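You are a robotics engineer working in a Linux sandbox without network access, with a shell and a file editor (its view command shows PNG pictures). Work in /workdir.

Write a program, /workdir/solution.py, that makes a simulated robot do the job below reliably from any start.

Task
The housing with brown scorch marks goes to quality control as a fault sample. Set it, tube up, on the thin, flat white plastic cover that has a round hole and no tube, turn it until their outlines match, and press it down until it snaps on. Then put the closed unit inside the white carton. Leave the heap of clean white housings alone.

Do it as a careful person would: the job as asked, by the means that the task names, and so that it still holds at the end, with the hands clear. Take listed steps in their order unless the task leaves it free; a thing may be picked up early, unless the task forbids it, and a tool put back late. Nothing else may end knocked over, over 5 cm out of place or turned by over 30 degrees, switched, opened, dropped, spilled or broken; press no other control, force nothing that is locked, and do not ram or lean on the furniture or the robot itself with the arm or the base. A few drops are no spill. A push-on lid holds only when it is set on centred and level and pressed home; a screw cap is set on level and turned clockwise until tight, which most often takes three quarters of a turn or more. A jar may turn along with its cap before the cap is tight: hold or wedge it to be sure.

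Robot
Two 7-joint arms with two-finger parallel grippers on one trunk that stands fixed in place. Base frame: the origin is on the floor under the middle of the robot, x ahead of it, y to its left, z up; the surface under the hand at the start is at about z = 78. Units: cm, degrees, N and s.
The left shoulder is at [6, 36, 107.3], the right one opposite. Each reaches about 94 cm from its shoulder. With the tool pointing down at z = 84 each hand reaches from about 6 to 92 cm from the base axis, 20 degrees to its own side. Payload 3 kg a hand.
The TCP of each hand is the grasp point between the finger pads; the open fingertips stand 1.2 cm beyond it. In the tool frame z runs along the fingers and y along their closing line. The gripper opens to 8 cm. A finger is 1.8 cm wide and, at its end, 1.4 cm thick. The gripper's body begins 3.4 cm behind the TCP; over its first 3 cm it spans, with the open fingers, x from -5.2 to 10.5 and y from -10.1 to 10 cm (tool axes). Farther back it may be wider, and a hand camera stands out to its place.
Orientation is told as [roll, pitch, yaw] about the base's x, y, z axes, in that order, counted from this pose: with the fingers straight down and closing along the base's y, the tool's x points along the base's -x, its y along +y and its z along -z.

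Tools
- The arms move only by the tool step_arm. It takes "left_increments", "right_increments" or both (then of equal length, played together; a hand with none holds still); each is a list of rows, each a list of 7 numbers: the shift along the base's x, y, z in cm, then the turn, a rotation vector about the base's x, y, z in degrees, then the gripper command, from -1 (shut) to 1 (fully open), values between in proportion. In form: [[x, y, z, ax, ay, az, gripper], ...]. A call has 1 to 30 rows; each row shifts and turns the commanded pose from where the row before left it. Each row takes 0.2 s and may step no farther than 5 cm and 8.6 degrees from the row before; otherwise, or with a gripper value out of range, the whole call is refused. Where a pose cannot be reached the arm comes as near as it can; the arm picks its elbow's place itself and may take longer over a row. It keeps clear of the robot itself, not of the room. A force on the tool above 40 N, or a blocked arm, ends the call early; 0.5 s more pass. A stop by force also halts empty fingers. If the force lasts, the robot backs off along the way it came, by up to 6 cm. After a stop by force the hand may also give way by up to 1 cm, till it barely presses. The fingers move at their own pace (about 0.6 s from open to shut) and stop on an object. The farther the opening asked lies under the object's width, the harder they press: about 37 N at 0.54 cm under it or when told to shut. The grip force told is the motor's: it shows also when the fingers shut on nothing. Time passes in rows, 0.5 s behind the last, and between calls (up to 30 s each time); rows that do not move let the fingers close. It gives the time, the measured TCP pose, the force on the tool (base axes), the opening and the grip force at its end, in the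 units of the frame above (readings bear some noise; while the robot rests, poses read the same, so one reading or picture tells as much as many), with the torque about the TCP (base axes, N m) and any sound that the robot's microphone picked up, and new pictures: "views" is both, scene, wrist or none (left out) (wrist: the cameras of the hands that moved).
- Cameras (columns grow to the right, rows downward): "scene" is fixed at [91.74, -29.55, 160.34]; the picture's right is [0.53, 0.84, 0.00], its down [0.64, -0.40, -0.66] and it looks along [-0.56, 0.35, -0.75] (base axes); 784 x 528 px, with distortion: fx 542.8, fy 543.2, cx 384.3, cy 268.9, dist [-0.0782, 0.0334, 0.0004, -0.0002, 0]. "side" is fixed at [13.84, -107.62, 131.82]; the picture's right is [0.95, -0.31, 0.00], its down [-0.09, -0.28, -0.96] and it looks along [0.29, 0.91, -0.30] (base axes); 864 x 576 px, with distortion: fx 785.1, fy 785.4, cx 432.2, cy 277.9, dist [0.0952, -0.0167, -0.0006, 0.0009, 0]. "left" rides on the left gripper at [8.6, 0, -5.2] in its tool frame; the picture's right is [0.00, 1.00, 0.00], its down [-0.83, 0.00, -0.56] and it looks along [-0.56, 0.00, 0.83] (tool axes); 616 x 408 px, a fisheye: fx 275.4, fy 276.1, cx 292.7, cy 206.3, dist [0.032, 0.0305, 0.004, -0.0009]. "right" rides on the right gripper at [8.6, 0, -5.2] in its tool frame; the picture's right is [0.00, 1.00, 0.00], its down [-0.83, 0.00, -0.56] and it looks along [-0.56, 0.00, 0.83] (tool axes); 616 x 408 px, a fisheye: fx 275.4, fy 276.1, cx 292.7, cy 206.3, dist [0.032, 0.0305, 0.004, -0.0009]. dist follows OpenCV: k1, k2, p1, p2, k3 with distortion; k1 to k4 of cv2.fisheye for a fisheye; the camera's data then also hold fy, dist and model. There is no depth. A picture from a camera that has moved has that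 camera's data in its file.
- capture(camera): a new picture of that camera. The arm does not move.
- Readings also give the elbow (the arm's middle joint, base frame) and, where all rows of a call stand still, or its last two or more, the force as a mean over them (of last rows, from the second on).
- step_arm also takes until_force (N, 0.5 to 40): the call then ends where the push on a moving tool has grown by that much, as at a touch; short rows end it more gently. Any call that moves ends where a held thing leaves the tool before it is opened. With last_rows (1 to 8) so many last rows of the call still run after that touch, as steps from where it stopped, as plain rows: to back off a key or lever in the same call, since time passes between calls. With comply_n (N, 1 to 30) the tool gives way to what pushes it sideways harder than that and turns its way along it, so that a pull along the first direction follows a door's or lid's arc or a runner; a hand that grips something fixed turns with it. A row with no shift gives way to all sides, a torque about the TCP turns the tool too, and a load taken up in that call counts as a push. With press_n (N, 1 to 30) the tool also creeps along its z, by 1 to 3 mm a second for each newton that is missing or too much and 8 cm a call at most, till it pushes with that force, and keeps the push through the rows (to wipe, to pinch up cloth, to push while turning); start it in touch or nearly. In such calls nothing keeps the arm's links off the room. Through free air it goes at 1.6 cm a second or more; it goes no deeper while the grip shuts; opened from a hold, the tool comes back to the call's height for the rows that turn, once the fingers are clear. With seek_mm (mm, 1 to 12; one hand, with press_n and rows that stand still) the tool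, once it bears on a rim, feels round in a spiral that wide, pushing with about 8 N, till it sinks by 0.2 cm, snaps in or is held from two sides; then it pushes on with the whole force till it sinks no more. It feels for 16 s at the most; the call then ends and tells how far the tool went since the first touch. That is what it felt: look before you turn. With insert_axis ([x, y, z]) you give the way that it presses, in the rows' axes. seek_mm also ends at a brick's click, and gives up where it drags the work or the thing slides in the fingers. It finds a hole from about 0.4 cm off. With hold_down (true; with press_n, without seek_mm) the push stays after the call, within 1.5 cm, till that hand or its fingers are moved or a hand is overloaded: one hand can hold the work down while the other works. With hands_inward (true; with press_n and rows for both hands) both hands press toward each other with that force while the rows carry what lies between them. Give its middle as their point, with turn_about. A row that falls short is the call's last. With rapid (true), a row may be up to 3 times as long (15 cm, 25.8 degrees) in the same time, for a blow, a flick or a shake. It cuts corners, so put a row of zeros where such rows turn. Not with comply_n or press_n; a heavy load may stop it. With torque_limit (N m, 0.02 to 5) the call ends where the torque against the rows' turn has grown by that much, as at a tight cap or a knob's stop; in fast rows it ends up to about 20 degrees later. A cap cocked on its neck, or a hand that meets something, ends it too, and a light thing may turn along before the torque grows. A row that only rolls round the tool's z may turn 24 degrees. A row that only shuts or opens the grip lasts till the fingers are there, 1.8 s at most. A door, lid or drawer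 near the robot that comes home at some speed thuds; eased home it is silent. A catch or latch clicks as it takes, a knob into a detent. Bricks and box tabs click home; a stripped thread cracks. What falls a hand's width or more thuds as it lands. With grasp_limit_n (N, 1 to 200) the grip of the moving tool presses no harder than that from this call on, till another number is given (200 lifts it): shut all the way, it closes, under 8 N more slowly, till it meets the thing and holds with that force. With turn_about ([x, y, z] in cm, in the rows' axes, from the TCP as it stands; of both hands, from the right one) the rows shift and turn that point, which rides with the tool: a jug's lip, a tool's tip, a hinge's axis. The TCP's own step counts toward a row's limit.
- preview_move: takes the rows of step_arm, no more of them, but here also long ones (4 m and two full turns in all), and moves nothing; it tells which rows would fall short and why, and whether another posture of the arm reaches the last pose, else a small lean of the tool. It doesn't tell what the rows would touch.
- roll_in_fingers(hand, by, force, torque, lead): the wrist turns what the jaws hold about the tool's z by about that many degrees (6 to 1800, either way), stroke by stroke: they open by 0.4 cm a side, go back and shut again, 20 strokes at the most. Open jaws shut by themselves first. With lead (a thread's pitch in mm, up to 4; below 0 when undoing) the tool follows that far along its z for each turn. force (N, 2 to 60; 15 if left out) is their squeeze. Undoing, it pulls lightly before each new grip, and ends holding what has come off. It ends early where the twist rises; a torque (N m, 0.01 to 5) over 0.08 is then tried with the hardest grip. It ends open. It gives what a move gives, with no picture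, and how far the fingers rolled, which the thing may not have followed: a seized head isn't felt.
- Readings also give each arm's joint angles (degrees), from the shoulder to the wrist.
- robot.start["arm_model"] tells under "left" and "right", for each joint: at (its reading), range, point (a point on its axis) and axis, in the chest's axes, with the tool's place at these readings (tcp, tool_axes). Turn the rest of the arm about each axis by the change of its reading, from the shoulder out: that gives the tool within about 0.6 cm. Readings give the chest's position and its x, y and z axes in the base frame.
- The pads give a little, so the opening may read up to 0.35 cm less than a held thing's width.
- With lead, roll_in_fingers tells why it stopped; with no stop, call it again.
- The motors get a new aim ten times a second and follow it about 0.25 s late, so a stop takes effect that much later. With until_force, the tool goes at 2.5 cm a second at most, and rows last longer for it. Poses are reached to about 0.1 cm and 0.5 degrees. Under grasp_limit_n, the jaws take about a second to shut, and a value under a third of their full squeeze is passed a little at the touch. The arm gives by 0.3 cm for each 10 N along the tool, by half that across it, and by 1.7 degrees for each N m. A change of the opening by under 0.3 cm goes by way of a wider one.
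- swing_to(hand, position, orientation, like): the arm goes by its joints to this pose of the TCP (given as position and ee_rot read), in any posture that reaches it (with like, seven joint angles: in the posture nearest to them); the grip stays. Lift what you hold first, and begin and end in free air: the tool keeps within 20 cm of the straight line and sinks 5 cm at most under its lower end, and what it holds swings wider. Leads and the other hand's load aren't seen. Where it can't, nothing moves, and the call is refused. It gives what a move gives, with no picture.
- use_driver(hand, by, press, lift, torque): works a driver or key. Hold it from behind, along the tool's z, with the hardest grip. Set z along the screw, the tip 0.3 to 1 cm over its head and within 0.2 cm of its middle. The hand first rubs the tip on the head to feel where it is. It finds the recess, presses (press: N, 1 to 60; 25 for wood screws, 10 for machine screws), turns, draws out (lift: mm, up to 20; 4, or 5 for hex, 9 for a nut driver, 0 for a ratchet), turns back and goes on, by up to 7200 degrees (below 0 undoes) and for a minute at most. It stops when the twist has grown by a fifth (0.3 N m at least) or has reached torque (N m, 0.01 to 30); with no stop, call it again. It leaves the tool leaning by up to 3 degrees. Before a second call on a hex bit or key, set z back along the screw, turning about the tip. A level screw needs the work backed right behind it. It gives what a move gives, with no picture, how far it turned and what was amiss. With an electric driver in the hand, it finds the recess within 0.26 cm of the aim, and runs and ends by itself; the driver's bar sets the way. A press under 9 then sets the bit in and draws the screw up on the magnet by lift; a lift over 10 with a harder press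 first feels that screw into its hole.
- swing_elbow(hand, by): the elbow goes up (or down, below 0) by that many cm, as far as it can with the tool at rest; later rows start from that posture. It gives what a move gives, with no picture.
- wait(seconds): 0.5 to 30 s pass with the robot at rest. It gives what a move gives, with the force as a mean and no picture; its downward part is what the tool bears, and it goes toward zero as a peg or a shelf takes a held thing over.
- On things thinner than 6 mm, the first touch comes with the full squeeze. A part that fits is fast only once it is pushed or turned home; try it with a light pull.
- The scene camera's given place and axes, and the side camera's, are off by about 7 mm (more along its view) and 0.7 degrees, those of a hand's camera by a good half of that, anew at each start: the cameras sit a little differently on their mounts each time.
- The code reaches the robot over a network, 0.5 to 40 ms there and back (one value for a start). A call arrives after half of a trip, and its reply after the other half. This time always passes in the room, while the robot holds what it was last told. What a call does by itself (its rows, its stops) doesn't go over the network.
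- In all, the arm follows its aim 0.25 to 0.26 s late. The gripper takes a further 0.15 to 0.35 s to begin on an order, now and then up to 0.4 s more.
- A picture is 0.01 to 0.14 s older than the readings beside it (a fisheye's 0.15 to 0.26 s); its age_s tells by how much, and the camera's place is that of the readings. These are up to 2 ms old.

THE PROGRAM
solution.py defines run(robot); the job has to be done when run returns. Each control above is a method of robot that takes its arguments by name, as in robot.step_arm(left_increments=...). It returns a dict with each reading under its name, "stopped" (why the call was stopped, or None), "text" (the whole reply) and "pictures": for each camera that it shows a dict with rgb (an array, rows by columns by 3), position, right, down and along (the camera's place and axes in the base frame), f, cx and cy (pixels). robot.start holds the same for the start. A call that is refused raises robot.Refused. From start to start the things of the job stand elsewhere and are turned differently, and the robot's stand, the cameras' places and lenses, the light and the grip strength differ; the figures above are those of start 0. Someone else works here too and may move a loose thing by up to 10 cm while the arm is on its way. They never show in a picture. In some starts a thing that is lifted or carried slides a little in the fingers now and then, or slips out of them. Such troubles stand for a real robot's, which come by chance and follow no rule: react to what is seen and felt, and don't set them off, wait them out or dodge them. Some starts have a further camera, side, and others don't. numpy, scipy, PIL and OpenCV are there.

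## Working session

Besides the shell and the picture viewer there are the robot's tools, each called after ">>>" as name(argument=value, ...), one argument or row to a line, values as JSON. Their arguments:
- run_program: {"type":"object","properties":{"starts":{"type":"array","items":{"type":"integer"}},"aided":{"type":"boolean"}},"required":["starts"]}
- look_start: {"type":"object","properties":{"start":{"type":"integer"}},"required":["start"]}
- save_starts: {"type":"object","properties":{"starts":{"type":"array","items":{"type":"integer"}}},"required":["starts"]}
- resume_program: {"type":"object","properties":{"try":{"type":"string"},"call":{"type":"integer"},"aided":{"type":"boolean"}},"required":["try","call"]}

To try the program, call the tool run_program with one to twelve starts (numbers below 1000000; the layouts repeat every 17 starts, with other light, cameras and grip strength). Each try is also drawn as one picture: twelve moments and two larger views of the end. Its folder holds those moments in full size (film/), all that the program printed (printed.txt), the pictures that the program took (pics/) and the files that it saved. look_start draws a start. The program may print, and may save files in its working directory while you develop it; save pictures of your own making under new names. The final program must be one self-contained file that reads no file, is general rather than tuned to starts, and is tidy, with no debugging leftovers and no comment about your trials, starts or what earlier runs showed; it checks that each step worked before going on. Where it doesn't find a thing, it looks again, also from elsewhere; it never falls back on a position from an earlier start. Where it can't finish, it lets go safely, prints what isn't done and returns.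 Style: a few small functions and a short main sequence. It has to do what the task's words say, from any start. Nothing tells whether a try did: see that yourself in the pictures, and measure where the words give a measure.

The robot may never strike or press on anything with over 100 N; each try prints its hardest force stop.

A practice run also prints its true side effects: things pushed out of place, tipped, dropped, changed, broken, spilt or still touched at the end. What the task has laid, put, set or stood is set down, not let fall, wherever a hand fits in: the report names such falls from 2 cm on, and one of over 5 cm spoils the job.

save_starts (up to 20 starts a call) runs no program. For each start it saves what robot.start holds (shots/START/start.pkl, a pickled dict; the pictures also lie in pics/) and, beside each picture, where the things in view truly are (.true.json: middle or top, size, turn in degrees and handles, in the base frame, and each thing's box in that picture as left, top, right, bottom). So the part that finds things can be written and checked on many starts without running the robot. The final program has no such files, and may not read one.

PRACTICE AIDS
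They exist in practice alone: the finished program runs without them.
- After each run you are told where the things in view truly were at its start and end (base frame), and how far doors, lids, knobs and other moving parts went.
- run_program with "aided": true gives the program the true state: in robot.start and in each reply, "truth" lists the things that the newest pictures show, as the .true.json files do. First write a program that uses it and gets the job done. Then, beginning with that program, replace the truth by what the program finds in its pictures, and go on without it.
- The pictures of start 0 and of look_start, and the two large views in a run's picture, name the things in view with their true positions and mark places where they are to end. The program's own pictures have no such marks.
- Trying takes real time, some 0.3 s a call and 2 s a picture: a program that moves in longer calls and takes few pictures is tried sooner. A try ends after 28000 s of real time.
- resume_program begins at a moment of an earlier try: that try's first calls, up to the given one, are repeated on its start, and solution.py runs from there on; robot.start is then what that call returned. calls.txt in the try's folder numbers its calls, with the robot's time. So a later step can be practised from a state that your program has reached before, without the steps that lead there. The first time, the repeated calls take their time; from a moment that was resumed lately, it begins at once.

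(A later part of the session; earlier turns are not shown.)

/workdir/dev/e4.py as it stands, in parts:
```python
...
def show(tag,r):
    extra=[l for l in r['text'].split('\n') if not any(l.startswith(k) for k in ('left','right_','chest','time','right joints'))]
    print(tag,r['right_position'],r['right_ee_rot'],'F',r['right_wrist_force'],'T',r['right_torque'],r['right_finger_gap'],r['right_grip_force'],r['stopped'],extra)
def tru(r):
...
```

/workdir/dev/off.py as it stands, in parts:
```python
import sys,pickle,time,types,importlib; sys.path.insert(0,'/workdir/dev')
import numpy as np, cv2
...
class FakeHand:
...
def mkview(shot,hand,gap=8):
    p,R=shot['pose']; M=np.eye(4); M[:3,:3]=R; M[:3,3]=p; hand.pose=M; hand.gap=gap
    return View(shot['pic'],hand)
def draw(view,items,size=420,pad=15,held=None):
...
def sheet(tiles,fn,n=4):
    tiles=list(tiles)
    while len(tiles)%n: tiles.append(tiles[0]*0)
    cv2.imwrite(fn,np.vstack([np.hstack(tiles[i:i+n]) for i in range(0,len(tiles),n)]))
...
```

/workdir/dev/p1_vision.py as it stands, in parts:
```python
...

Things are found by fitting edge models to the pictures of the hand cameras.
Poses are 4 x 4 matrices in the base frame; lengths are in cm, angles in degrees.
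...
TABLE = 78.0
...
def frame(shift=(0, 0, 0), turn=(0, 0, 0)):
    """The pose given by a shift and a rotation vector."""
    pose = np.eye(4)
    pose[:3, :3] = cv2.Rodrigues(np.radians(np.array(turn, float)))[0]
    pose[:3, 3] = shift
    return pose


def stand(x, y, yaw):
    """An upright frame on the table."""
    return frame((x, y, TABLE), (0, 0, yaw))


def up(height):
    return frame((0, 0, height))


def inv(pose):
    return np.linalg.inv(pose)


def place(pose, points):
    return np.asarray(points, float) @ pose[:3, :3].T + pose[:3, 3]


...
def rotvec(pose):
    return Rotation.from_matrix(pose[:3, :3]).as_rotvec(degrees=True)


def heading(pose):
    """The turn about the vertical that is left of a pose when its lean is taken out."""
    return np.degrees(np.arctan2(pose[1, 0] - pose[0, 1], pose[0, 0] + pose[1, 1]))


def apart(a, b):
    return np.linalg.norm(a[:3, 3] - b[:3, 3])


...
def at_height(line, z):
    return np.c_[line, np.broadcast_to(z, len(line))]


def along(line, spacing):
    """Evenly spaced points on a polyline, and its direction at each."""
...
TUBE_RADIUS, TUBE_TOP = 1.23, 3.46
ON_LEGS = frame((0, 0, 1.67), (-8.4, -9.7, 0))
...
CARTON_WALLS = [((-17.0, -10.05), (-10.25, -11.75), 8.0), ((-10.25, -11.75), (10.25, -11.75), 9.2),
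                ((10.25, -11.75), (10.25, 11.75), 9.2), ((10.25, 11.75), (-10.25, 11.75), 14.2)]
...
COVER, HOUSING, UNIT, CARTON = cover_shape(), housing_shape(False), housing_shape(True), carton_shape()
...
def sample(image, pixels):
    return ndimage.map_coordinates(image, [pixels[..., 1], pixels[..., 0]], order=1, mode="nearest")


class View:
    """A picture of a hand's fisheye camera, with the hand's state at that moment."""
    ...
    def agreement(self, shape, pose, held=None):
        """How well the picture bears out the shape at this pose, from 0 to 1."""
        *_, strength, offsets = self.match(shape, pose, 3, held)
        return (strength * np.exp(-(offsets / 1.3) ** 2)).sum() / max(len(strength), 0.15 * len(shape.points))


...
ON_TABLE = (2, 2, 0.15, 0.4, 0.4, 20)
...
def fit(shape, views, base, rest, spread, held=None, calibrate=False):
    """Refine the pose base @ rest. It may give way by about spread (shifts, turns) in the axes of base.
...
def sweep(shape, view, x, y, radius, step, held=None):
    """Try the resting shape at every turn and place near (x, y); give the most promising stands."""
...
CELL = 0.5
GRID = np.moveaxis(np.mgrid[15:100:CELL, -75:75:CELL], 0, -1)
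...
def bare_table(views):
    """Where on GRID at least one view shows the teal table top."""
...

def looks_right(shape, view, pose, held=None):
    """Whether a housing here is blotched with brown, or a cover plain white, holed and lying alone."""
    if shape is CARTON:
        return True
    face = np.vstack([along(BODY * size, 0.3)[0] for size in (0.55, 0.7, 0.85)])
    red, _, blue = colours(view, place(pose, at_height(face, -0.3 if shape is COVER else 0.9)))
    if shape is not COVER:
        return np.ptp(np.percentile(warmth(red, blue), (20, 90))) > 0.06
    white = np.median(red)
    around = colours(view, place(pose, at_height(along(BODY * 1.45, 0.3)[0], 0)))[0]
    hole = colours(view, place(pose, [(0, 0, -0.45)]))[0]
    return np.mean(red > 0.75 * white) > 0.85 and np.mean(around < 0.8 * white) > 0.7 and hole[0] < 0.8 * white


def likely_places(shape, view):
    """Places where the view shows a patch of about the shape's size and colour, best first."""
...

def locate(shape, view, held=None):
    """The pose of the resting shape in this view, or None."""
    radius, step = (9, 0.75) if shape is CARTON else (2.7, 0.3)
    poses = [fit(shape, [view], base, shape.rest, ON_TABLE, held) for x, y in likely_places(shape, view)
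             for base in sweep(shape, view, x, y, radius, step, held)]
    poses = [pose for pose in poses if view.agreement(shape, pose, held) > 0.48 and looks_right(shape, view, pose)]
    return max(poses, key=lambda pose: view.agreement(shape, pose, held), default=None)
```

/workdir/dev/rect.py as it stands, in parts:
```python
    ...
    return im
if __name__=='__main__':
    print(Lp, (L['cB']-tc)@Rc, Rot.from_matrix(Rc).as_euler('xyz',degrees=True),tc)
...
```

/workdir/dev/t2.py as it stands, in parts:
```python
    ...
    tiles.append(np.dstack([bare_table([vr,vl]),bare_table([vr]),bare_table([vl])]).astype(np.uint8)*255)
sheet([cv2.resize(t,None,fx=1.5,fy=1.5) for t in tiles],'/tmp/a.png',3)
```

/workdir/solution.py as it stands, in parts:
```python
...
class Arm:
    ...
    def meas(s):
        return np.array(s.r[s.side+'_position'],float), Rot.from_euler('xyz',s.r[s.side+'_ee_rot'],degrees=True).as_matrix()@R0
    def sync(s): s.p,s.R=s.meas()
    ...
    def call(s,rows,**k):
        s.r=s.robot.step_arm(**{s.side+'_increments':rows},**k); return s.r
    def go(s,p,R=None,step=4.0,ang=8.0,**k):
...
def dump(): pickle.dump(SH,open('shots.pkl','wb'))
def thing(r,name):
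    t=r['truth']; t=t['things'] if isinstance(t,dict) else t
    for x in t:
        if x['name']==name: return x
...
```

```bash
cd /workdir && python - <<'E'
s=open('dev/p1_vision.py').read()
a=s.index('def locate')
s=s[:a]+'''def locate(shape, view, last=None, held=None):
    """The pose of the resting shape in this view, or None. Where it was last seen is tried first."""
    radius, step = (9, 0.75) if shape is CARTON else (2.7, 0.3)

    def best(bases, plausible):
        poses = [fit(shape, [view], base, shape.rest, ON_TABLE, held) for base in bases]
        scores = [view.agreement(shape, pose, held) * plausible(pose) for pose in poses]
        return poses[np.argmax(scores)] if max(scores, default=0) > (0.57 if shape is COVER else 0.48) else None

    if last is not None:
        x, y = last[:2, 3]
        pose = best([stand(x, y, heading(last))] + sweep(shape, view, x, y, radius, step, held), lambda pose: True)
        if pose is not None:
            return pose
    return best([base for x, y in likely_places(shape, view) for base in sweep(shape, view, x, y, radius, step, held)],
                lambda pose: looks_right(shape, view, pose))
'''
s=s.replace("def looks_right(shape, view, pose, held=None):","def looks_right(shape, view, pose):")
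open('dev/p1_vision.py','w').write(s)
E
cat > dev/p2_task.py <<'E'


# ---------------------------------------------------------------- hands

DOWN = np.diag([-1.0, 1.0, -1.0, 1.0])
OPEN, AJAR, SHUT = 1.0, 0.25, -1.0
GRASP_HEIGHT = 2.95
HOVER = TABLE + 16
CARRY = TABLE + 21


class Trouble(Exception):
    """A step has not worked, so the table has to be looked at anew."""


def level(tool, z):
    """The tool pose moved straight up or down to this height."""
    return up(z - tool[2, 3]) @ tool


def upright(x, y, z, yaw):
    return frame((x, y, z), (0, 0, yaw)) @ DOWN


class Hand:
    """One arm: its readings, the error of its camera's mount and the pose of what it holds."""

    def __init__(self, robot, side):
        self.robot, self.side, self.sign = robot, side, 1 if side == "left" else -1
        self.shoulder = np.array([6, 36 * self.sign, 107.3])
        self.grip, self.held, self.mount, self.calibrated = OPEN, None, np.zeros(6), False
        self.read(robot.start)

    def read(self, reply):
        turn = Rotation.from_euler("xyz", reply[self.side + "_ee_rot"], degrees=True).as_rotvec(degrees=True)
        self.pose = frame(reply[self.side + "_position"], turn) @ DOWN
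        self.gap = reply[self.side + "_finger_gap"]
        if self.held is not None and abs(self.gap - 2 * TUBE_RADIUS) > 0.5:
            self.held = None
            raise Trouble("the tube is not between the fingers")
        return reply

    def easy_yaw(self, tool):
        """The tool's yaw that puts the wrist into the middle of its range at this place."""
        x, y, _ = tool[:3, 3] - self.shoulder
        return np.degrees(np.arctan2(y, x)) - 45 * self.sign

    def twist(self, tool):
        return (heading(tool @ DOWN) - self.easy_yaw(tool) + 180) % 360 - 180

    def spare_reach(self, tool):
        x, y, z = place(inv(tool), self.shoulder)
        return 70.5 - np.hypot(np.hypot(x, y) - 8.8, z + 20.7)

    def step(self, rows, **options):
        rows = [[*map(float, row), self.grip] for row in rows]
        return self.read(self.robot.step_arm(**{self.side + "_increments": rows}, **options))

    def move(self, goal, pace=3.5, **options):
        """Go straight to a tool pose, turning the way that the wrist allows. Give the last reply."""
        spin = self.twist(goal) + self.easy_yaw(goal) - self.twist(self.pose) - self.easy_yaw(self.pose)
        lean = rotvec(frame(turn=(0, 0, -spin)) @ goal @ inv(self.pose))
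        count = int(max(apart(goal, self.pose) / pace, np.hypot(spin, np.linalg.norm(lean)) / 7.5)) + 1
        turns = [frame(turn=(0, 0, spin * t)) @ frame(turn=lean * t) for t in np.linspace(0, 1, count + 1)]
        rows = [(*(goal - self.pose)[:3, 3] / count, *rotvec(b @ inv(a))) for a, b in zip(turns, turns[1:])]
        for first in range(0, count, 30):
            reply = self.step(rows[first:first + 30], **options)
            if reply["stopped"]:
                break
        if not options and apart(goal, self.pose) > 1.5:
            raise Trouble(f"the {self.side} hand fell short: {reply['stopped']}")
        return reply

    def settle(self, goal):
        """Go to a pose and work off what is left of the error."""
        for _ in range(4):
            self.move(goal, 1.5)
            self.read(self.robot.wait(seconds=0.5))
            if apart(goal, self.pose) < 0.06 and np.linalg.norm(rotvec(inv(goal) @ self.pose)) < 0.5:
                break

    def travel(self, goal, height):
        """Rise to this height at least, cross over and come down to the pose."""
        if self.pose[2, 3] < height - 0.5:
            self.move(level(self.pose, height))
        self.move(level(goal, max(height, goal[2, 3])))
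        if goal[2, 3] < height - 0.5:
            self.move(goal)

    def set_grip(self, grip):
        self.grip = grip
        self.step([np.zeros(6)] * 3)

    def look(self):
        self.read(self.robot.wait(seconds=0.5))
        return View(self.robot.capture(camera=self.side)["pictures"][self.side], self)

    def park(self):
        self.travel(upright(42, 50 * self.sign, TABLE + 36, 0), CARRY)


# ---------------------------------------------------------------- the workbench

# Points on the underside of the gripper's body, with its camera, and round the wrist (tool frame).
PALM = [(3, -10.2), (3, -3), (10.8, -3), (10.8, 3), (3, 3), (3, 10.2), (-3, 10.2),
        (-3, 3), (-5.3, 3), (-5.3, -3), (-3, -3), (-3, -10.2), (3, -10.2)]
HAND_POINTS = np.vstack([at_height(along(PALM, 1.0)[0], z) for z in (-3.4, -10)])
LOOKOUTS = [(60, 22, 46), (54, 42, 40), (62, 6, 40), (48, 24, 36), (70, 32, 36)]


def wall_distance(carton, points):
    """How far each point is from the carton's walls."""
    points = place(inv(carton), points)
    distances = []
    for a, b, height in CARTON_WALLS:
        wall, offset = np.subtract(b, a), points[..., :2] - a
        across = offset - np.clip(offset @ wall / (wall @ wall), 0, 1)[..., None] * wall
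        distances.append(np.hypot(np.linalg.norm(across, axis=-1), np.maximum(points[..., 2] - height, 0)))
    return np.min(distances, axis=0)


class Bench:
    """Both hands, and what they have seen of the table."""

    def __init__(self, robot):
        self.hands = [Hand(robot, "right"), Hand(robot, "left")]
        self.carton, self.bare, self.closed = None, None, False

    def other(self, hand):
        return self.hands[hand is self.hands[0]]

    def nearest(self, pose):
        return min(self.hands, key=lambda hand: np.linalg.norm(pose[:3, 3] - hand.shoulder))

    def holder(self):
        return next((hand for hand in self.hands if hand.held is not None), None)

    def survey(self, *shapes):
        """Look down from above with the empty hands, from one lookout after another, till all is found."""
        found, views = dict.fromkeys((CARTON, *shapes)), []
        for x, y, height in LOOKOUTS:
            for hand in self.hands:
                if hand.held is None and any(pose is None for pose in found.values()):
                    self.make_way(hand)
                    hand.travel(frame((x, y * hand.sign, TABLE + height), (0, 22, 0)) @ DOWN, CARRY)
                    hand.set_grip(OPEN)
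                    views.append(hand.look())
                    found = {shape: locate(shape, views[-1]) if pose is None else pose for shape, pose in found.items()}
        if any(pose is None for pose in found.values()):
            raise Trouble("not everything is to be seen")
        self.carton, self.bare = found[CARTON], bare_table(views)
        return [found[shape] for shape in shapes]

    def make_way(self, hand):
        """Park the other hand unless it holds something or is out of the way already."""
        other = self.other(hand)
        if other.held is None and other.pose[1, 3] * other.sign < 45:
            other.park()

    def strain(self, hand, tool):
        """How awkward a tool pose is. From 1 on it is out of reach or too near the carton."""
        points = place(tool, HAND_POINTS)
        spare = (hand.spare_reach(tool) + 1, (135 - abs(hand.twist(tool))) / 12,
                 1.5 * (wall_distance(self.carton, points).min() - 0.7))
        return np.exp(-np.array(spare) / 2).sum()

    def clutter(self, tool):
        """The share of the hand that would be over anything but bare table."""
        cells = (place(tool, HAND_POINTS)[:, :2] - GRID[0, 0]) / CELL
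        return 1 - sample(self.bare.astype(float), cells[:, ::-1]).mean()

    def free_spot(self, hand):
        """A bare place clear of the carton that both hands reach, near this hand."""
        points = np.dstack([GRID, np.full(GRID.shape[:2], TABLE)])
        spare = [CELL * ndimage.distance_transform_edt(self.bare) - 6, (wall_distance(self.carton, points) - 11) / 2]
        spare += [73 - np.linalg.norm(GRID - each.shoulder[:2], axis=-1) for each in self.hands]
        score = np.minimum(np.min(spare, axis=0), 3) - 0.03 * np.linalg.norm(GRID - hand.pose[:2, 3], axis=-1)
        return GRID[np.unravel_index(score.argmax(), score.shape)]


# ---------------------------------------------------------------- picking and placing

IN_FINGERS = (0.3, 0.3, 0.3, 3, 3, 6)


def best_grasp(bench, hand, *poses):
    """The easiest grasp on the tube (the tool in the part's frame) for all these poses, and its worst strain."""
    grasps = [frame((0, 0, GRASP_HEIGHT), (0, 0, yaw)) @ DOWN for yaw in range(0, 360, 5)]
    grasp = min(grasps, key=lambda grasp: sum(
        bench.strain(hand, pose @ grasp) + 0.3 * bench.clutter(pose @ grasp) for pose in poses))
    return grasp, max(bench.strain(hand, pose @ grasp) for pose in poses)


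def see(hand, shape, last):
    """Look for a thing that was at this pose; give the view and where the thing is now."""
    view = hand.look()
    pose = locate(shape, view, last, hand.held)
    if pose is None:
        raise Trouble("a thing is no longer where it was seen")
    return view, pose


def calibrate(hand, shape, pose):
    """Work out how the camera sits on the hand, from three views of one thing."""
    views, above = [], upright(*pose[:2, 3], HOVER, 0)
    for yaw in (-55, 0, 55):
        hand.travel(upright(*pose[:2, 3], HOVER, hand.easy_yaw(above) + yaw), HOVER)
        view, pose = see(hand, shape, pose)
        views.append(view)
    pose = fit(shape, views, stand(*pose[:2, 3], heading(pose)), shape.rest, ON_TABLE, calibrate=True)
    hand.calibrated = min(view.agreement(shape, pose) for view in views) > 0.5
    if not hand.calibrated:
        hand.mount = np.zeros(6)
        raise Trouble("the views of the thing do not agree")
    return pose


def pick(bench, hand, shape, pose, *goals):
    """Grip the part by its tube, so that the hand can also bring it to the goals."""
    bench.make_way(hand)
    if not hand.calibrated:
        pose = calibrate(hand, shape, pose)
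    grasp, strain = best_grasp(bench, hand, pose, *goals)
    if strain > 1.3:
        raise Trouble("the part is out of reach")
    hand.grip = AJAR
    hand.travel(level(pose @ grasp, HOVER), HOVER)
    for height in (4, 0):
        _, seen = see(hand, shape, pose)
        if apart(seen, pose) > 1.5 or abs(heading(inv(pose) @ seen)) > 10:
            raise Trouble("the part has been moved")
        pose = seen
        hand.move(pose @ up(height) @ grasp, 1.5, until_force=8)
        if apart(hand.pose, pose @ up(height) @ grasp) > 0.5:
            raise Trouble("the fingers met something on the way down")
    hand.settle(pose @ grasp)
    hand.set_grip(SHUT)
    hand.held = inv(hand.pose) @ pose
    hand.set_grip(SHUT)


def measure_hold(hand, shape, view):
    """Bring the pose of the part in the fingers up to date; it may have slid or swung in them."""
    seeds = [frame((0, 0, slide), (0, swing, 0)) for slide in (0, 0.5) for swing in (0, -7, 7, -14, 14)]
    for seed in seeds:
        pose = fit(shape, [view], view.tool @ seed @ hand.held, np.eye(4), IN_FINGERS)
        if view.agreement(shape, pose) > 0.55:
            hand.held = inv(view.tool) @ pose
            return
    raise Trouble("the part sits askew in the fingers")


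def set_down(hand, pose):
    """Lower the held part to this pose till it touches, let go and rise."""
    tool = pose @ inv(hand.held)
    hand.move(up(2) @ tool, 2.5)
    hand.move(up(-1) @ tool, 0.2, until_force=4)
    hand.held = None
    hand.set_grip(AJAR)
    hand.move(hand.pose @ up(-2.5), 1.5)
    hand.move(level(hand.pose, HOVER))


def set_aside(bench, hand):
    """Put the held part on a free spot that both hands reach."""
    bench.bare |= bare_table([hand.look()])
    x, y = bench.free_spot(hand)
    poses = [stand(x, y, yaw) @ (UNIT if bench.closed else HOUSING).rest for yaw in range(0, 360, 10)]
    pose = min(poses, key=lambda pose: bench.strain(hand, pose @ inv(hand.held))
               + abs(heading(pose @ inv(hand.pose @ hand.held))) / 1000)
    carry(bench, hand, pose, 4)
    set_down(hand, pose)


def carry(bench, hand, pose, height):
    """Bring the held part this far over a pose, as low as the carton and the table's clutter allow."""
    goal = pose @ up(height) @ inv(hand.held)
    way = np.linspace(hand.pose[:3, 3], goal[:3, 3], 30)
    near_carton = wall_distance(bench.carton, way * (1, 1, 0)).min() < 13
    hand.travel(goal, CARRY if near_carton else max(TABLE + 11, goal[2, 3]))


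def take(bench, hand, shape, pose, *goals):
    """Get the part into this hand; the other one first brings it nearer if need be."""
    if best_grasp(bench, hand, pose)[1] > 1:
        pick(bench, bench.other(hand), shape, pose)
        set_aside(bench, bench.other(hand))
        pose, = bench.survey(shape)
    pick(bench, hand, shape, pose, *goals)


# ---------------------------------------------------------------- the job

def line_up(hand, cover):
    """From above the cover, come down in stages till the outlines match just over it."""
    for height in (3.5, 0.7):
        view = hand.look()
        measure_hold(hand, HOUSING, view)
        seen = locate(COVER, view, cover, hand.held)
        if seen is None or apart(seen, cover) > 1.5 or abs(heading(inv(cover) @ seen)) > 10:
            raise Trouble("the cover has been moved")
        cover = seen
        hand.settle(cover @ up(height) @ inv(hand.held))
    return cover


def press(hand, cover, force):
    """Press the housing home and lift it; tell whether the cover has come along."""
    reply = hand.move(cover @ up(-1) @ inv(hand.held), 0.15, until_force=force)
    snapped = "snap" in reply["text"]
    hand.move(cover @ up(1.5) @ inv(hand.held), 0.5)
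    hand.move(cover @ up(8) @ inv(hand.held), 2.5)
    left_behind = locate(COVER, hand.look(), cover, hand.held)
    if left_behind is None and not snapped:
        raise Trouble("the cover is gone, but no snap was heard")
    return left_behind


def close_unit(bench):
    housing, cover = bench.survey(HOUSING, COVER)
    hand = bench.nearest(cover)
    take(bench, hand, HOUSING, housing, cover)
    carry(bench, hand, cover, 8)
    for force in (12, 15, 18, 20):
        cover = press(hand, line_up(hand, cover), force)
        if cover is None:
            bench.closed = True
            return
    raise Trouble("the housing does not snap on")


def place_in_carton(bench, hand):
    """The pose for the held unit in the carton that leaves the hand most room, and its strain."""
    poses = [bench.carton @ frame((x, y, 0.2), (0, 0, yaw)) @ ON_LEGS
             for x in (-2.5, -1.25, 0) for y in (-2, 0, 2) for yaw in range(0, 360, 6)]
    strains = [bench.strain(hand, pose @ inv(hand.held)) + 0.02 * apart(pose, bench.carton) for pose in poses]
    return poses[np.argmin(strains)], min(strains)


def pack_unit(bench):
    hand = bench.holder()
    if hand is not None:
        bench.survey()
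        if place_in_carton(bench, hand)[1] > 1:
            set_aside(bench, hand)
    if bench.holder() is None:
        pose, = bench.survey(UNIT)
        hand = bench.nearest(bench.carton)
        take(bench, hand, UNIT, pose)
    bench.make_way(hand)
    for _ in range(3):
        pose, strain = place_in_carton(bench, hand)
        if strain > 1.3:
            break
        hand.travel(level(pose @ inv(hand.held), CARRY), CARRY)
        planned, (_, bench.carton) = bench.carton, see(hand, CARTON, bench.carton)
        if apart(planned, bench.carton) < 1.5 and abs(heading(inv(planned) @ bench.carton)) < 5:
            pose, _ = place_in_carton(bench, hand)
            hand.move(level(pose @ inv(hand.held), CARRY))
            set_down(hand, pose)
            if not looks_right(UNIT, hand.look(), pose):
                raise Trouble("the unit is not where it was set down")
            return
    raise Trouble("the carton is out of reach")


def recover(bench):
    """Put down what is held and get both hands open and off the table."""
    for hand in bench.hands:
        try:
            if hand.held is not None:
                set_aside(bench, hand)
        except Trouble as trouble:
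            print(f"While putting down: {trouble}.")
        if hand.held is None:
            hand.set_grip(OPEN)
            if hand.pose[2, 3] < CARRY:
                hand.move(level(hand.pose, CARRY), until_force=30)


def attempt(step, bench):
    for _ in range(6):
        try:
            step(bench)
            return True
        except (Trouble, bench.hands[0].robot.Refused) as trouble:
            print(f"Starting the step anew: {trouble}.")
            recover(bench)
    return False


def run(robot):
    bench = Bench(robot)
    if not attempt(close_unit, bench):
        print("Not done: the housing is not snapped onto the cover, and nothing is in the carton.")
    elif not attempt(pack_unit, bench):
        print("Not done: the unit is closed, but it is not in the carton.")
    else:
        print("Done: the closed unit lies in the carton.")
    recover(bench)
E
cat > dev/p3_log.py <<'E'


# ================================================================ development logging
import pickle as _pk, time as _time
_LOG, _T = [], {}
_NAMES = {id(COVER): "cover", id(HOUSING): "housing", id(UNIT): "unit", id(CARTON): "carton"}
def _d(P): return "None" if P is None else f"({P[0,3]:.2f},{P[1,3]:.2f},{P[2,3]:.2f}) y{heading(P):.1f} l{np.degrees(np.arccos(min(1,abs(P[2,2])))):.1f}"
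def _p(*a): print(f"[{_T.get('t',0):.0f}]", *a)
_read = Hand.read
def _read2(self, reply):
    _T['t'] = reply['time_s']
    extra = [l for l in reply['text'].split('\n') if l.startswith('heard')] if reply is not self.robot.start else []
    if reply['stopped'] or extra: _p('  ', self.side, extra, str(reply['stopped'])[:110], reply[self.side+'_position'], reply[self.side+'_wrist_force'], reply[self.side+'_finger_gap'])
    return _read(self, reply)
Hand.read = _read2
_vinit = View.__init__
def _vinit2(self, picture, hand):
    _vinit(self, picture, hand); self.n = len(_LOG)
    _LOG.append(dict(pic=picture, pose=(hand.pose[:3,3].copy(), hand.pose[:3,:3].copy()), gap=hand.gap, side=hand.side, mount=hand.mount.copy(), held=hand.held, fits=[], t=_T.get('t')))
View.__init__ = _vinit2
_locate = locate
def locate(shape, view, last=None, held=None):
    P = _locate(shape, view, last, held)
    _LOG[view.n]['fits'].append((_NAMES[id(shape)], P, last))
    _p(f'v{view.n}', view.hand.side[0], _NAMES[id(shape)], _d(P), '' if P is None else f'{view.agreement(shape,P,held):.2f}')
    return P
_mh = measure_hold
def measure_hold(hand, shape, view):
    old = hand.held
    try: _mh(hand, shape, view)
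    finally:
        D = inv(old) @ hand.held
        _LOG[view.n]['fits'].append((_NAMES[id(shape)], view.tool @ hand.held, None)); _LOG[view.n]['held'] = hand.held
        _p(f'v{view.n} hold', np.round(D[:3,3],2), np.round(rotvec(D),1), f'{view.agreement(shape, view.tool @ hand.held):.2f}')
def _wrap(name, show=lambda a, r: ''):
    f = globals()[name]
    def g(*a, **k):
        r = f(*a, **k); _p(name, show(a, r)); return r
    globals()[name] = g
_wrap('calibrate', lambda a, r: f'{np.round(a[0].mount,2)} {_d(r)}')
_wrap('best_grasp', lambda a, r: f'{a[1].side} strain {r[1]:.2f} twist {[round(a[1].twist(p@r[0])) for p in a[2:]]} reach {[round(a[1].spare_reach(p@r[0])) for p in a[2:]]}')
_wrap('place_in_carton', lambda a, r: f'{a[1].side} strain {r[1]:.2f} {_d(inv(a[0].carton)@r[0])} wall {wall_distance(a[0].carton, place(r[0]@inv(a[1].held), HAND_POINTS)).min():.1f}')
_wrap('pick', lambda a, r: f'gap {a[1].gap}')
_wrap('set_down', lambda a, r: _d(a[1]))
_wrap('line_up', lambda a, r: (lambda D: f'{np.round(D[:3,3],2)} {np.round(rotvec(D),1)}')(inv(r) @ a[0].pose @ a[0].held))
_run = run
def run(robot):
    t0 = _time.process_time()
    try: _run(robot)
    finally:
        _pk.dump(_LOG, open('log.pkl', 'wb')); _p('cpu', round(_time.process_time() - t0))
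E
cat > dev/build.sh <<'E'
#!/bin/bash
cd /workdir
if [ "$1" = final ]; then cat dev/p1_vision.py dev/p2_task.py > solution.py; else cat dev/p1_vision.py dev/p2_task.py dev/p3_log.py > solution.py; fi
python -c "import solution" && wc -l solution.py; rm -rf __pycache__
E
chmod +x dev/build.sh; dev/build.sh
```

```text
843 solution.py
```

>>> run_program(
  starts=[0],
)

```text
start 0: the program ran to its end; ended at 277 s after 165 calls; force stops 0; side effects: none; picture: runs/008_start0/film.png
truly, at the start (base frame, cm): plastic cover middle [53.3, -19.9, 78.9], turned 12.0 degrees; white carton middle [50.3, 16.2, 82.6], turned -9.0 degrees; carton top flap middle [51.9, 28.0, 89.7], turned to -6.0 degrees (shut 90.0, open -6.0); pin dish middle [75.0, 10.0, 78.7], turned -90.0 degrees; scorched housing middle [68.0, -5.3, 79.7], turned -90.0 degrees; carton side flap middle [35.2, 7.6, 82.1], turned to 14.0 degrees (shut 90.0, open 14.0); carton end flap middle [35.9, 17.6, 79.1], turned to 11.0 degrees (shut 90.0, open 12.0); plastic housing middle [86.8, 14.9, 79.7], turned -81.0 degrees; plastic housing middle [89.9, 23.2, 80.2], turned -56.0 degrees; plastic housing middle [92.5, 14.2, 81.8], turned 3.0 degrees; plastic housing middle [90.5, 6.5, 79.7], turned 30.0 degrees; bench scale tare button middle [75.4, 45.5, 79.9], slid to -0.0 (shut 0.0, open 0.2); plastic housing middle [92.3, 29.5, 79.7], turned -150.0 degrees
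truly, at the end (base frame, cm): plastic cover middle [49.2, 18.4, 79.1], turned 9.0 degrees; white carton middle [50.3, 16.2, 82.6], turned -9.0 degrees; carton top flap middle [51.9, 28.0, 89.7], turned to -6.0 degrees (shut 90.0, open -6.0); scorched housing middle [48.1, 18.6, 81.6], turned 9.0 degrees; carton end flap middle [35.9, 17.6, 79.1], turned to 10.9 degrees (shut 90.0, open 12.0); carton side flap middle [35.2, 7.6, 82.1], turned to 14.0 degrees (shut 90.0, open 14.0); steel pin middle [73.7, 11.1, 78.6], turned -159.0 degrees; steel pin middle [74.7, 11.9, 78.9], turned 166.0 degrees; steel pin middle [73.4, 7.8, 78.6], turned 7.0 degrees; steel pin middle [73.8, 7.9, 78.6], turned 2.0 degrees; steel pin middle [74.9, 10.4, 78.8], turned 151.0 degrees; pin dish middle [75.0, 10.0, 78.7], turned -90.0 degrees; steel pin middle [74.3, 7.3, 78.6], turned 179.0 degrees; steel pin middle [75.3, 8.9, 78.9], turned -6.0 degrees; steel pin middle [74.8, 7.8, 78.6], turned 10.0 degrees; steel pin middle [75.1, 8.2, 78.6], turned -160.0 degrees
truly, parts that move: carton top flap turns from 90 (shut) to -6 (open) degrees: -6 at the start, -6 to -6 on the way, -6 at the end; carton side flap turns from 90 (shut) to 14 (open) degrees: 14 at the start, 14 to 14 on the way, 14 at the end; carton end flap turns from 90 (shut) to 12 (open) degrees: 11 at the start, 10.9 to 11 on the way, 10.9 at the end; bench scale tare button slides from 0 (shut) to 2 (open) mm: -0 at the start, -0 to -0 on the way, -0 at the end; press ram slides from -1 (shut) to 47 (open) mm: -0 at the start, -0 to -0 on the way, -0 at the end
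ed pose now  [63.81, -7.72, 80.98] [0.5, -0.3, -0.1] 2.43
[90] set_down (64.00,-7.50,78.00) y10.0 l0.0
[101] v9 r carton (50.22,16.16,78.10) y-8.4 l0.1 0.73
[101] v9 r housing (63.71,-7.67,77.96) y9.9 l0.0 0.63
[101] v9 r cover (52.27,-20.05,79.69) y11.8 l12.8 0.77
[101] best_grasp right strain 0.03 twist [19] reach [15]
[101] best_grasp right strain 0.03 twist [34, 42] reach [15, 33]
[115] v10 r housing (63.86,-7.74,78.05) y9.7 l0.1 0.84
[122] v11 r housing (63.83,-7.72,78.04) y9.6 l0.1 0.84
[130] pick gap 2.42
[136] v12 hold [0.08 0.05 0.08] [ 0.3 -0.   0.5] 0.73
[136] v12 r cover (52.33,-19.99,79.75) y11.6 l12.8 0.82
[147] v13 hold [-0.01 -0.02 -0.02] [-0.   0.  -0.1] 0.75
[147] v13 r cover None 
Starting the step anew: the cover has been moved.
[163]    right [] stopped in row 12 (right hand): the force on the tool changed by as much as was asked; the commanded pose now  [63.94, -7.52, 80.93] [0.3, -1.0, 0.3] 2.42
[167] set_down (64.00,-7.50,78.00) y10.0 l0.0
[178] v15 r carton (50.20,16.17,78.10) y-8.4 l0.1 0.73
[178] v15 r housing (63.86,-7.50,77.95) y9.3 l0.0 0.65
[178] v15 r cover (52.25,-20.04,79.68) y11.7 l12.8 0.78
[178] best_grasp right strain 0.02 twist [8] reach [14]
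[178] best_grasp right strain 0.02 twist [8, 17] reach [14, 33]
[189] v16 r housing (63.97,-7.58,78.02) y9.5 l0.1 0.84
[196] v17 r housing (63.99,-7.56,78.05) y9.4 l0.1 0.87
[208] pick gap 2.44
[214] v18 hold [0.01 0.02 0.02] [ 0.3 -0.2  0.1] 0.71
[214] v18 r cover (52.33,-20.02,79.76) y11.6 l12.8 0.81
[224] v19 hold [ 0.01 -0.02 -0.01] [-0.   0.  -0.1] 0.70
[224] v19 r cover (52.35,-20.03,79.74) y11.5 l12.9 0.79
[233] line_up [ 0.02 -0.01  0.78] [-0.2  0.1  0.1]
[236]    right ['heard: snap'] stopped in row 10 (right hand): the force on the tool changed by as much as was asked; the commanded pose now  [51.8, -19.81, 82.55] [-0.4, 1.4, 1.4] 2.44
[240] v20 r cover None 
[249] v21 l carton (50.03,16.23,77.94) y-8.2 l0.1 0.74
[249] place_in_carton right strain 0.23 (-2.50,2.00,1.87) y18.0 l12.8 wall 3.3
[254] place_in_carton right strain 0.23 (-2.50,2.00,1.87) y18.0 l12.8 wall 3.3
[260] v22 r carton (50.26,16.36,77.90) y-8.5 l0.3 0.65
[260] place_in_carton right strain 0.23 (-2.50,2.00,1.87) y18.0 l12.8 wall 3.3
[267]    right [] stopped in row 11 (right hand): the force on the tool changed by as much as was asked; the commanded pose now  [47.52, 18.82, 82.75] [0.5, -0.9, -0.1] 2.44
[271] set_down (48.08,18.71,79.75) y9.5 l13.2
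Done: the closed unit lies in the carton.
[277] cpu 69
```

View /workdir/runs/008_start0/film.png

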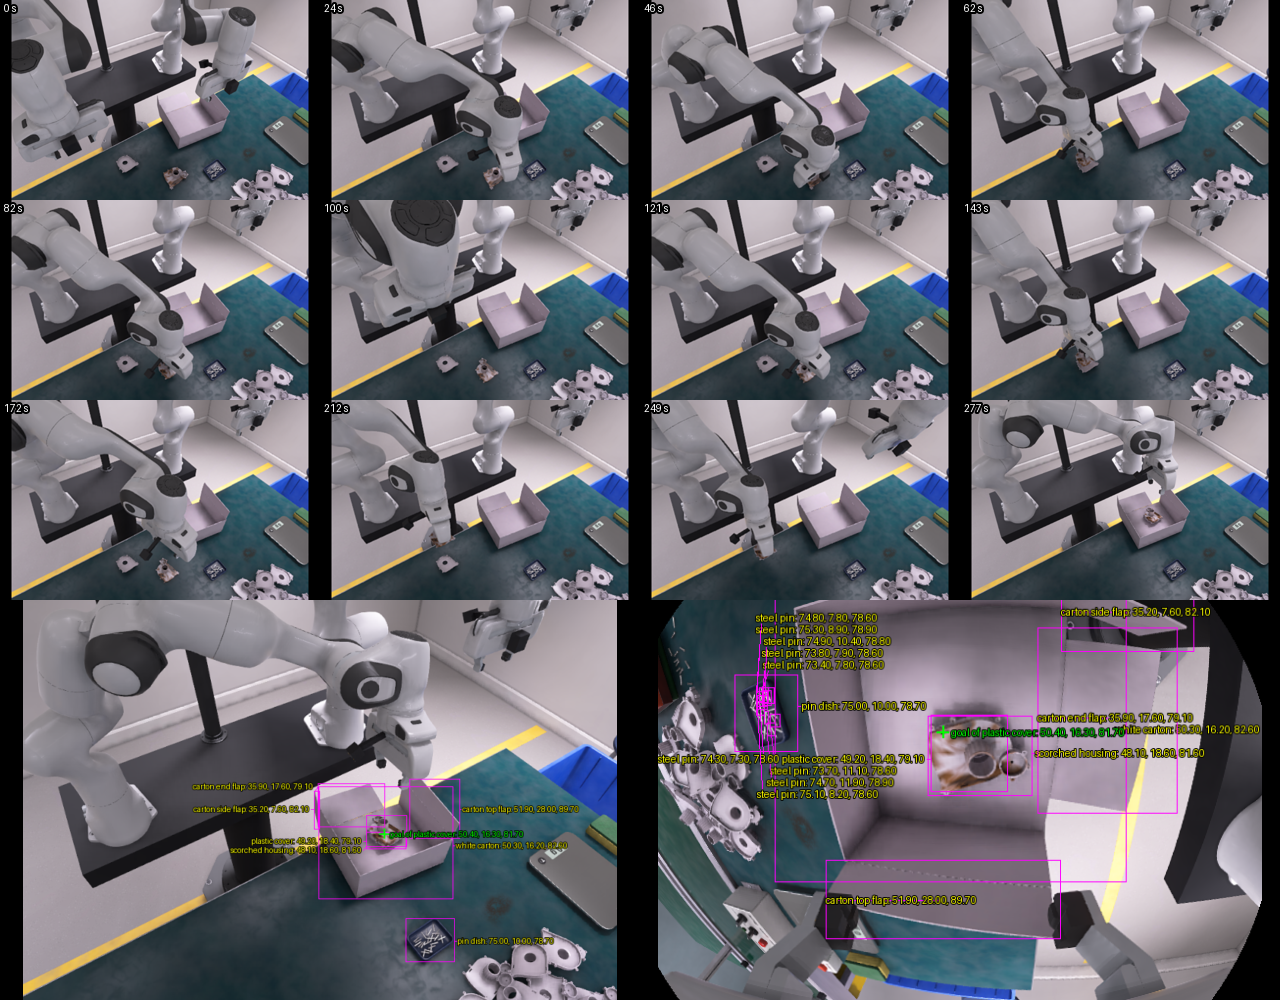

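```bash
cd /workdir && wc -l dev/p*.py; head -24 runs/008_start0/printed.txt | cut -c1-200; cat > dev/show.py <<'E'
"""show.py RUN v1 v2 ... : draw logged views with their fits;  prefix f = full picture"""
import sys; sys.path.insert(0,'/workdir/dev')
from off import *
SH={'cover':COVER,'housing':HOUSING,'unit':UNIT,'carton':CARTON}
def load(run):
    import glob
    return pickle.load(open(glob.glob(f'/workdir/runs/{run}*/log.pkl')[0] if '_' not in run else f'/workdir/runs/{run}/log.pkl','rb'))
def view_of(e):
    h=FakeHand(); h.mount=e['mount']; return mkview(e,h,e['gap'])
if __name__=='__main__':
    L=load(sys.argv[1]); t=[]
    for a in sys.argv[2:]:
        e=L[int(a.lstrip('f'))]; v=view_of(e)
        if a[0]=='f': im=np.zeros((420,616,3),np.uint8); im[:408]=e['pic']['rgb'][:,:,::-1]
        else:
            items=[(SH[n],p if p is not None else l) for n,p,l in e['fits'] if p is not None or l is not None]
            im=np.zeros((420,616,3),np.uint8); im[:,:420]=draw(v,items,held=e['held'])
        cv2.putText(im,a,(5,20),0,.7,(0,255,255),2); t.append(im)
    sheet(t,'/tmp/a.png',2)
E
python dev/show.py 008 7 f7 13 19
```

```text
  392 dev/p1_vision.py
  400 dev/p2_task.py
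   51 dev/p3_log.py
  843 total
[7] v0 r carton (50.38,16.78,78.16) y-8.3 l0.1 0.66
[7] v0 r housing (68.16,-4.42,77.99) y-89.6 l0.0 0.65
[7] v0 r cover (52.47,-19.58,79.70) y12.0 l12.8 0.76
[7] best_grasp right strain 0.06 twist [58] reach [9]
[19] v1 r housing (68.17,-4.57,78.27) y-89.7 l0.2 0.80
[24] v2 r housing (67.75,-4.59,78.19) y-89.7 l0.1 0.80
[28] v3 r housing (67.54,-5.01,78.27) y-89.6 l0.2 0.78
[28] calibrate [-0.32 -0.47  0.08 -0.25 -0.14  0.01] (68.01,-5.01,78.03) y-89.8 l0.1
[28] best_grasp right strain 0.10 twist [-66, 42] reach [10, 33]
[36] v4 r housing (68.00,-5.04,78.03) y-89.9 l0.1 0.81
[42] v5 r housing (68.02,-5.01,78.06) y-90.0 l0.1 0.86
[52] pick gap 2.43
[60] v6 hold [-0.01  0.03  0.01] [0.2 0.1 0.6] 0.73
[60] v6 r cover (52.34,-20.00,79.75) y11.5 l12.8 0.79
[70] v7 hold [-0.02 -0.03 -0.02] [-0.  -0.  -0.1] 0.74
[70] v7 r cover None 
Starting the step anew: the cover has been moved.
[86]    right [] stopped in row 11 (right hand): the force on the tool changed by as much as was asked; the commanded pose now  [63.81, -7.72, 80.98] [0.5, -0.3, -0.1] 2.43
[90] set_down (64.00,-7.50,78.00) y10.0 l0.0
[101] v9 r carton (50.22,16.16,78.10) y-8.4 l0.1 0.73
[101] v9 r housing (63.71,-7.67,77.96) y9.9 l0.0 0.63
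[101] v9 r cover (52.27,-20.05,79.69) y11.8 l12.8 0.77
[101] best_grasp right strain 0.03 twist [19] reach [15]
[101] best_grasp right strain 0.03 twist [34, 42] reach [15, 33]
```

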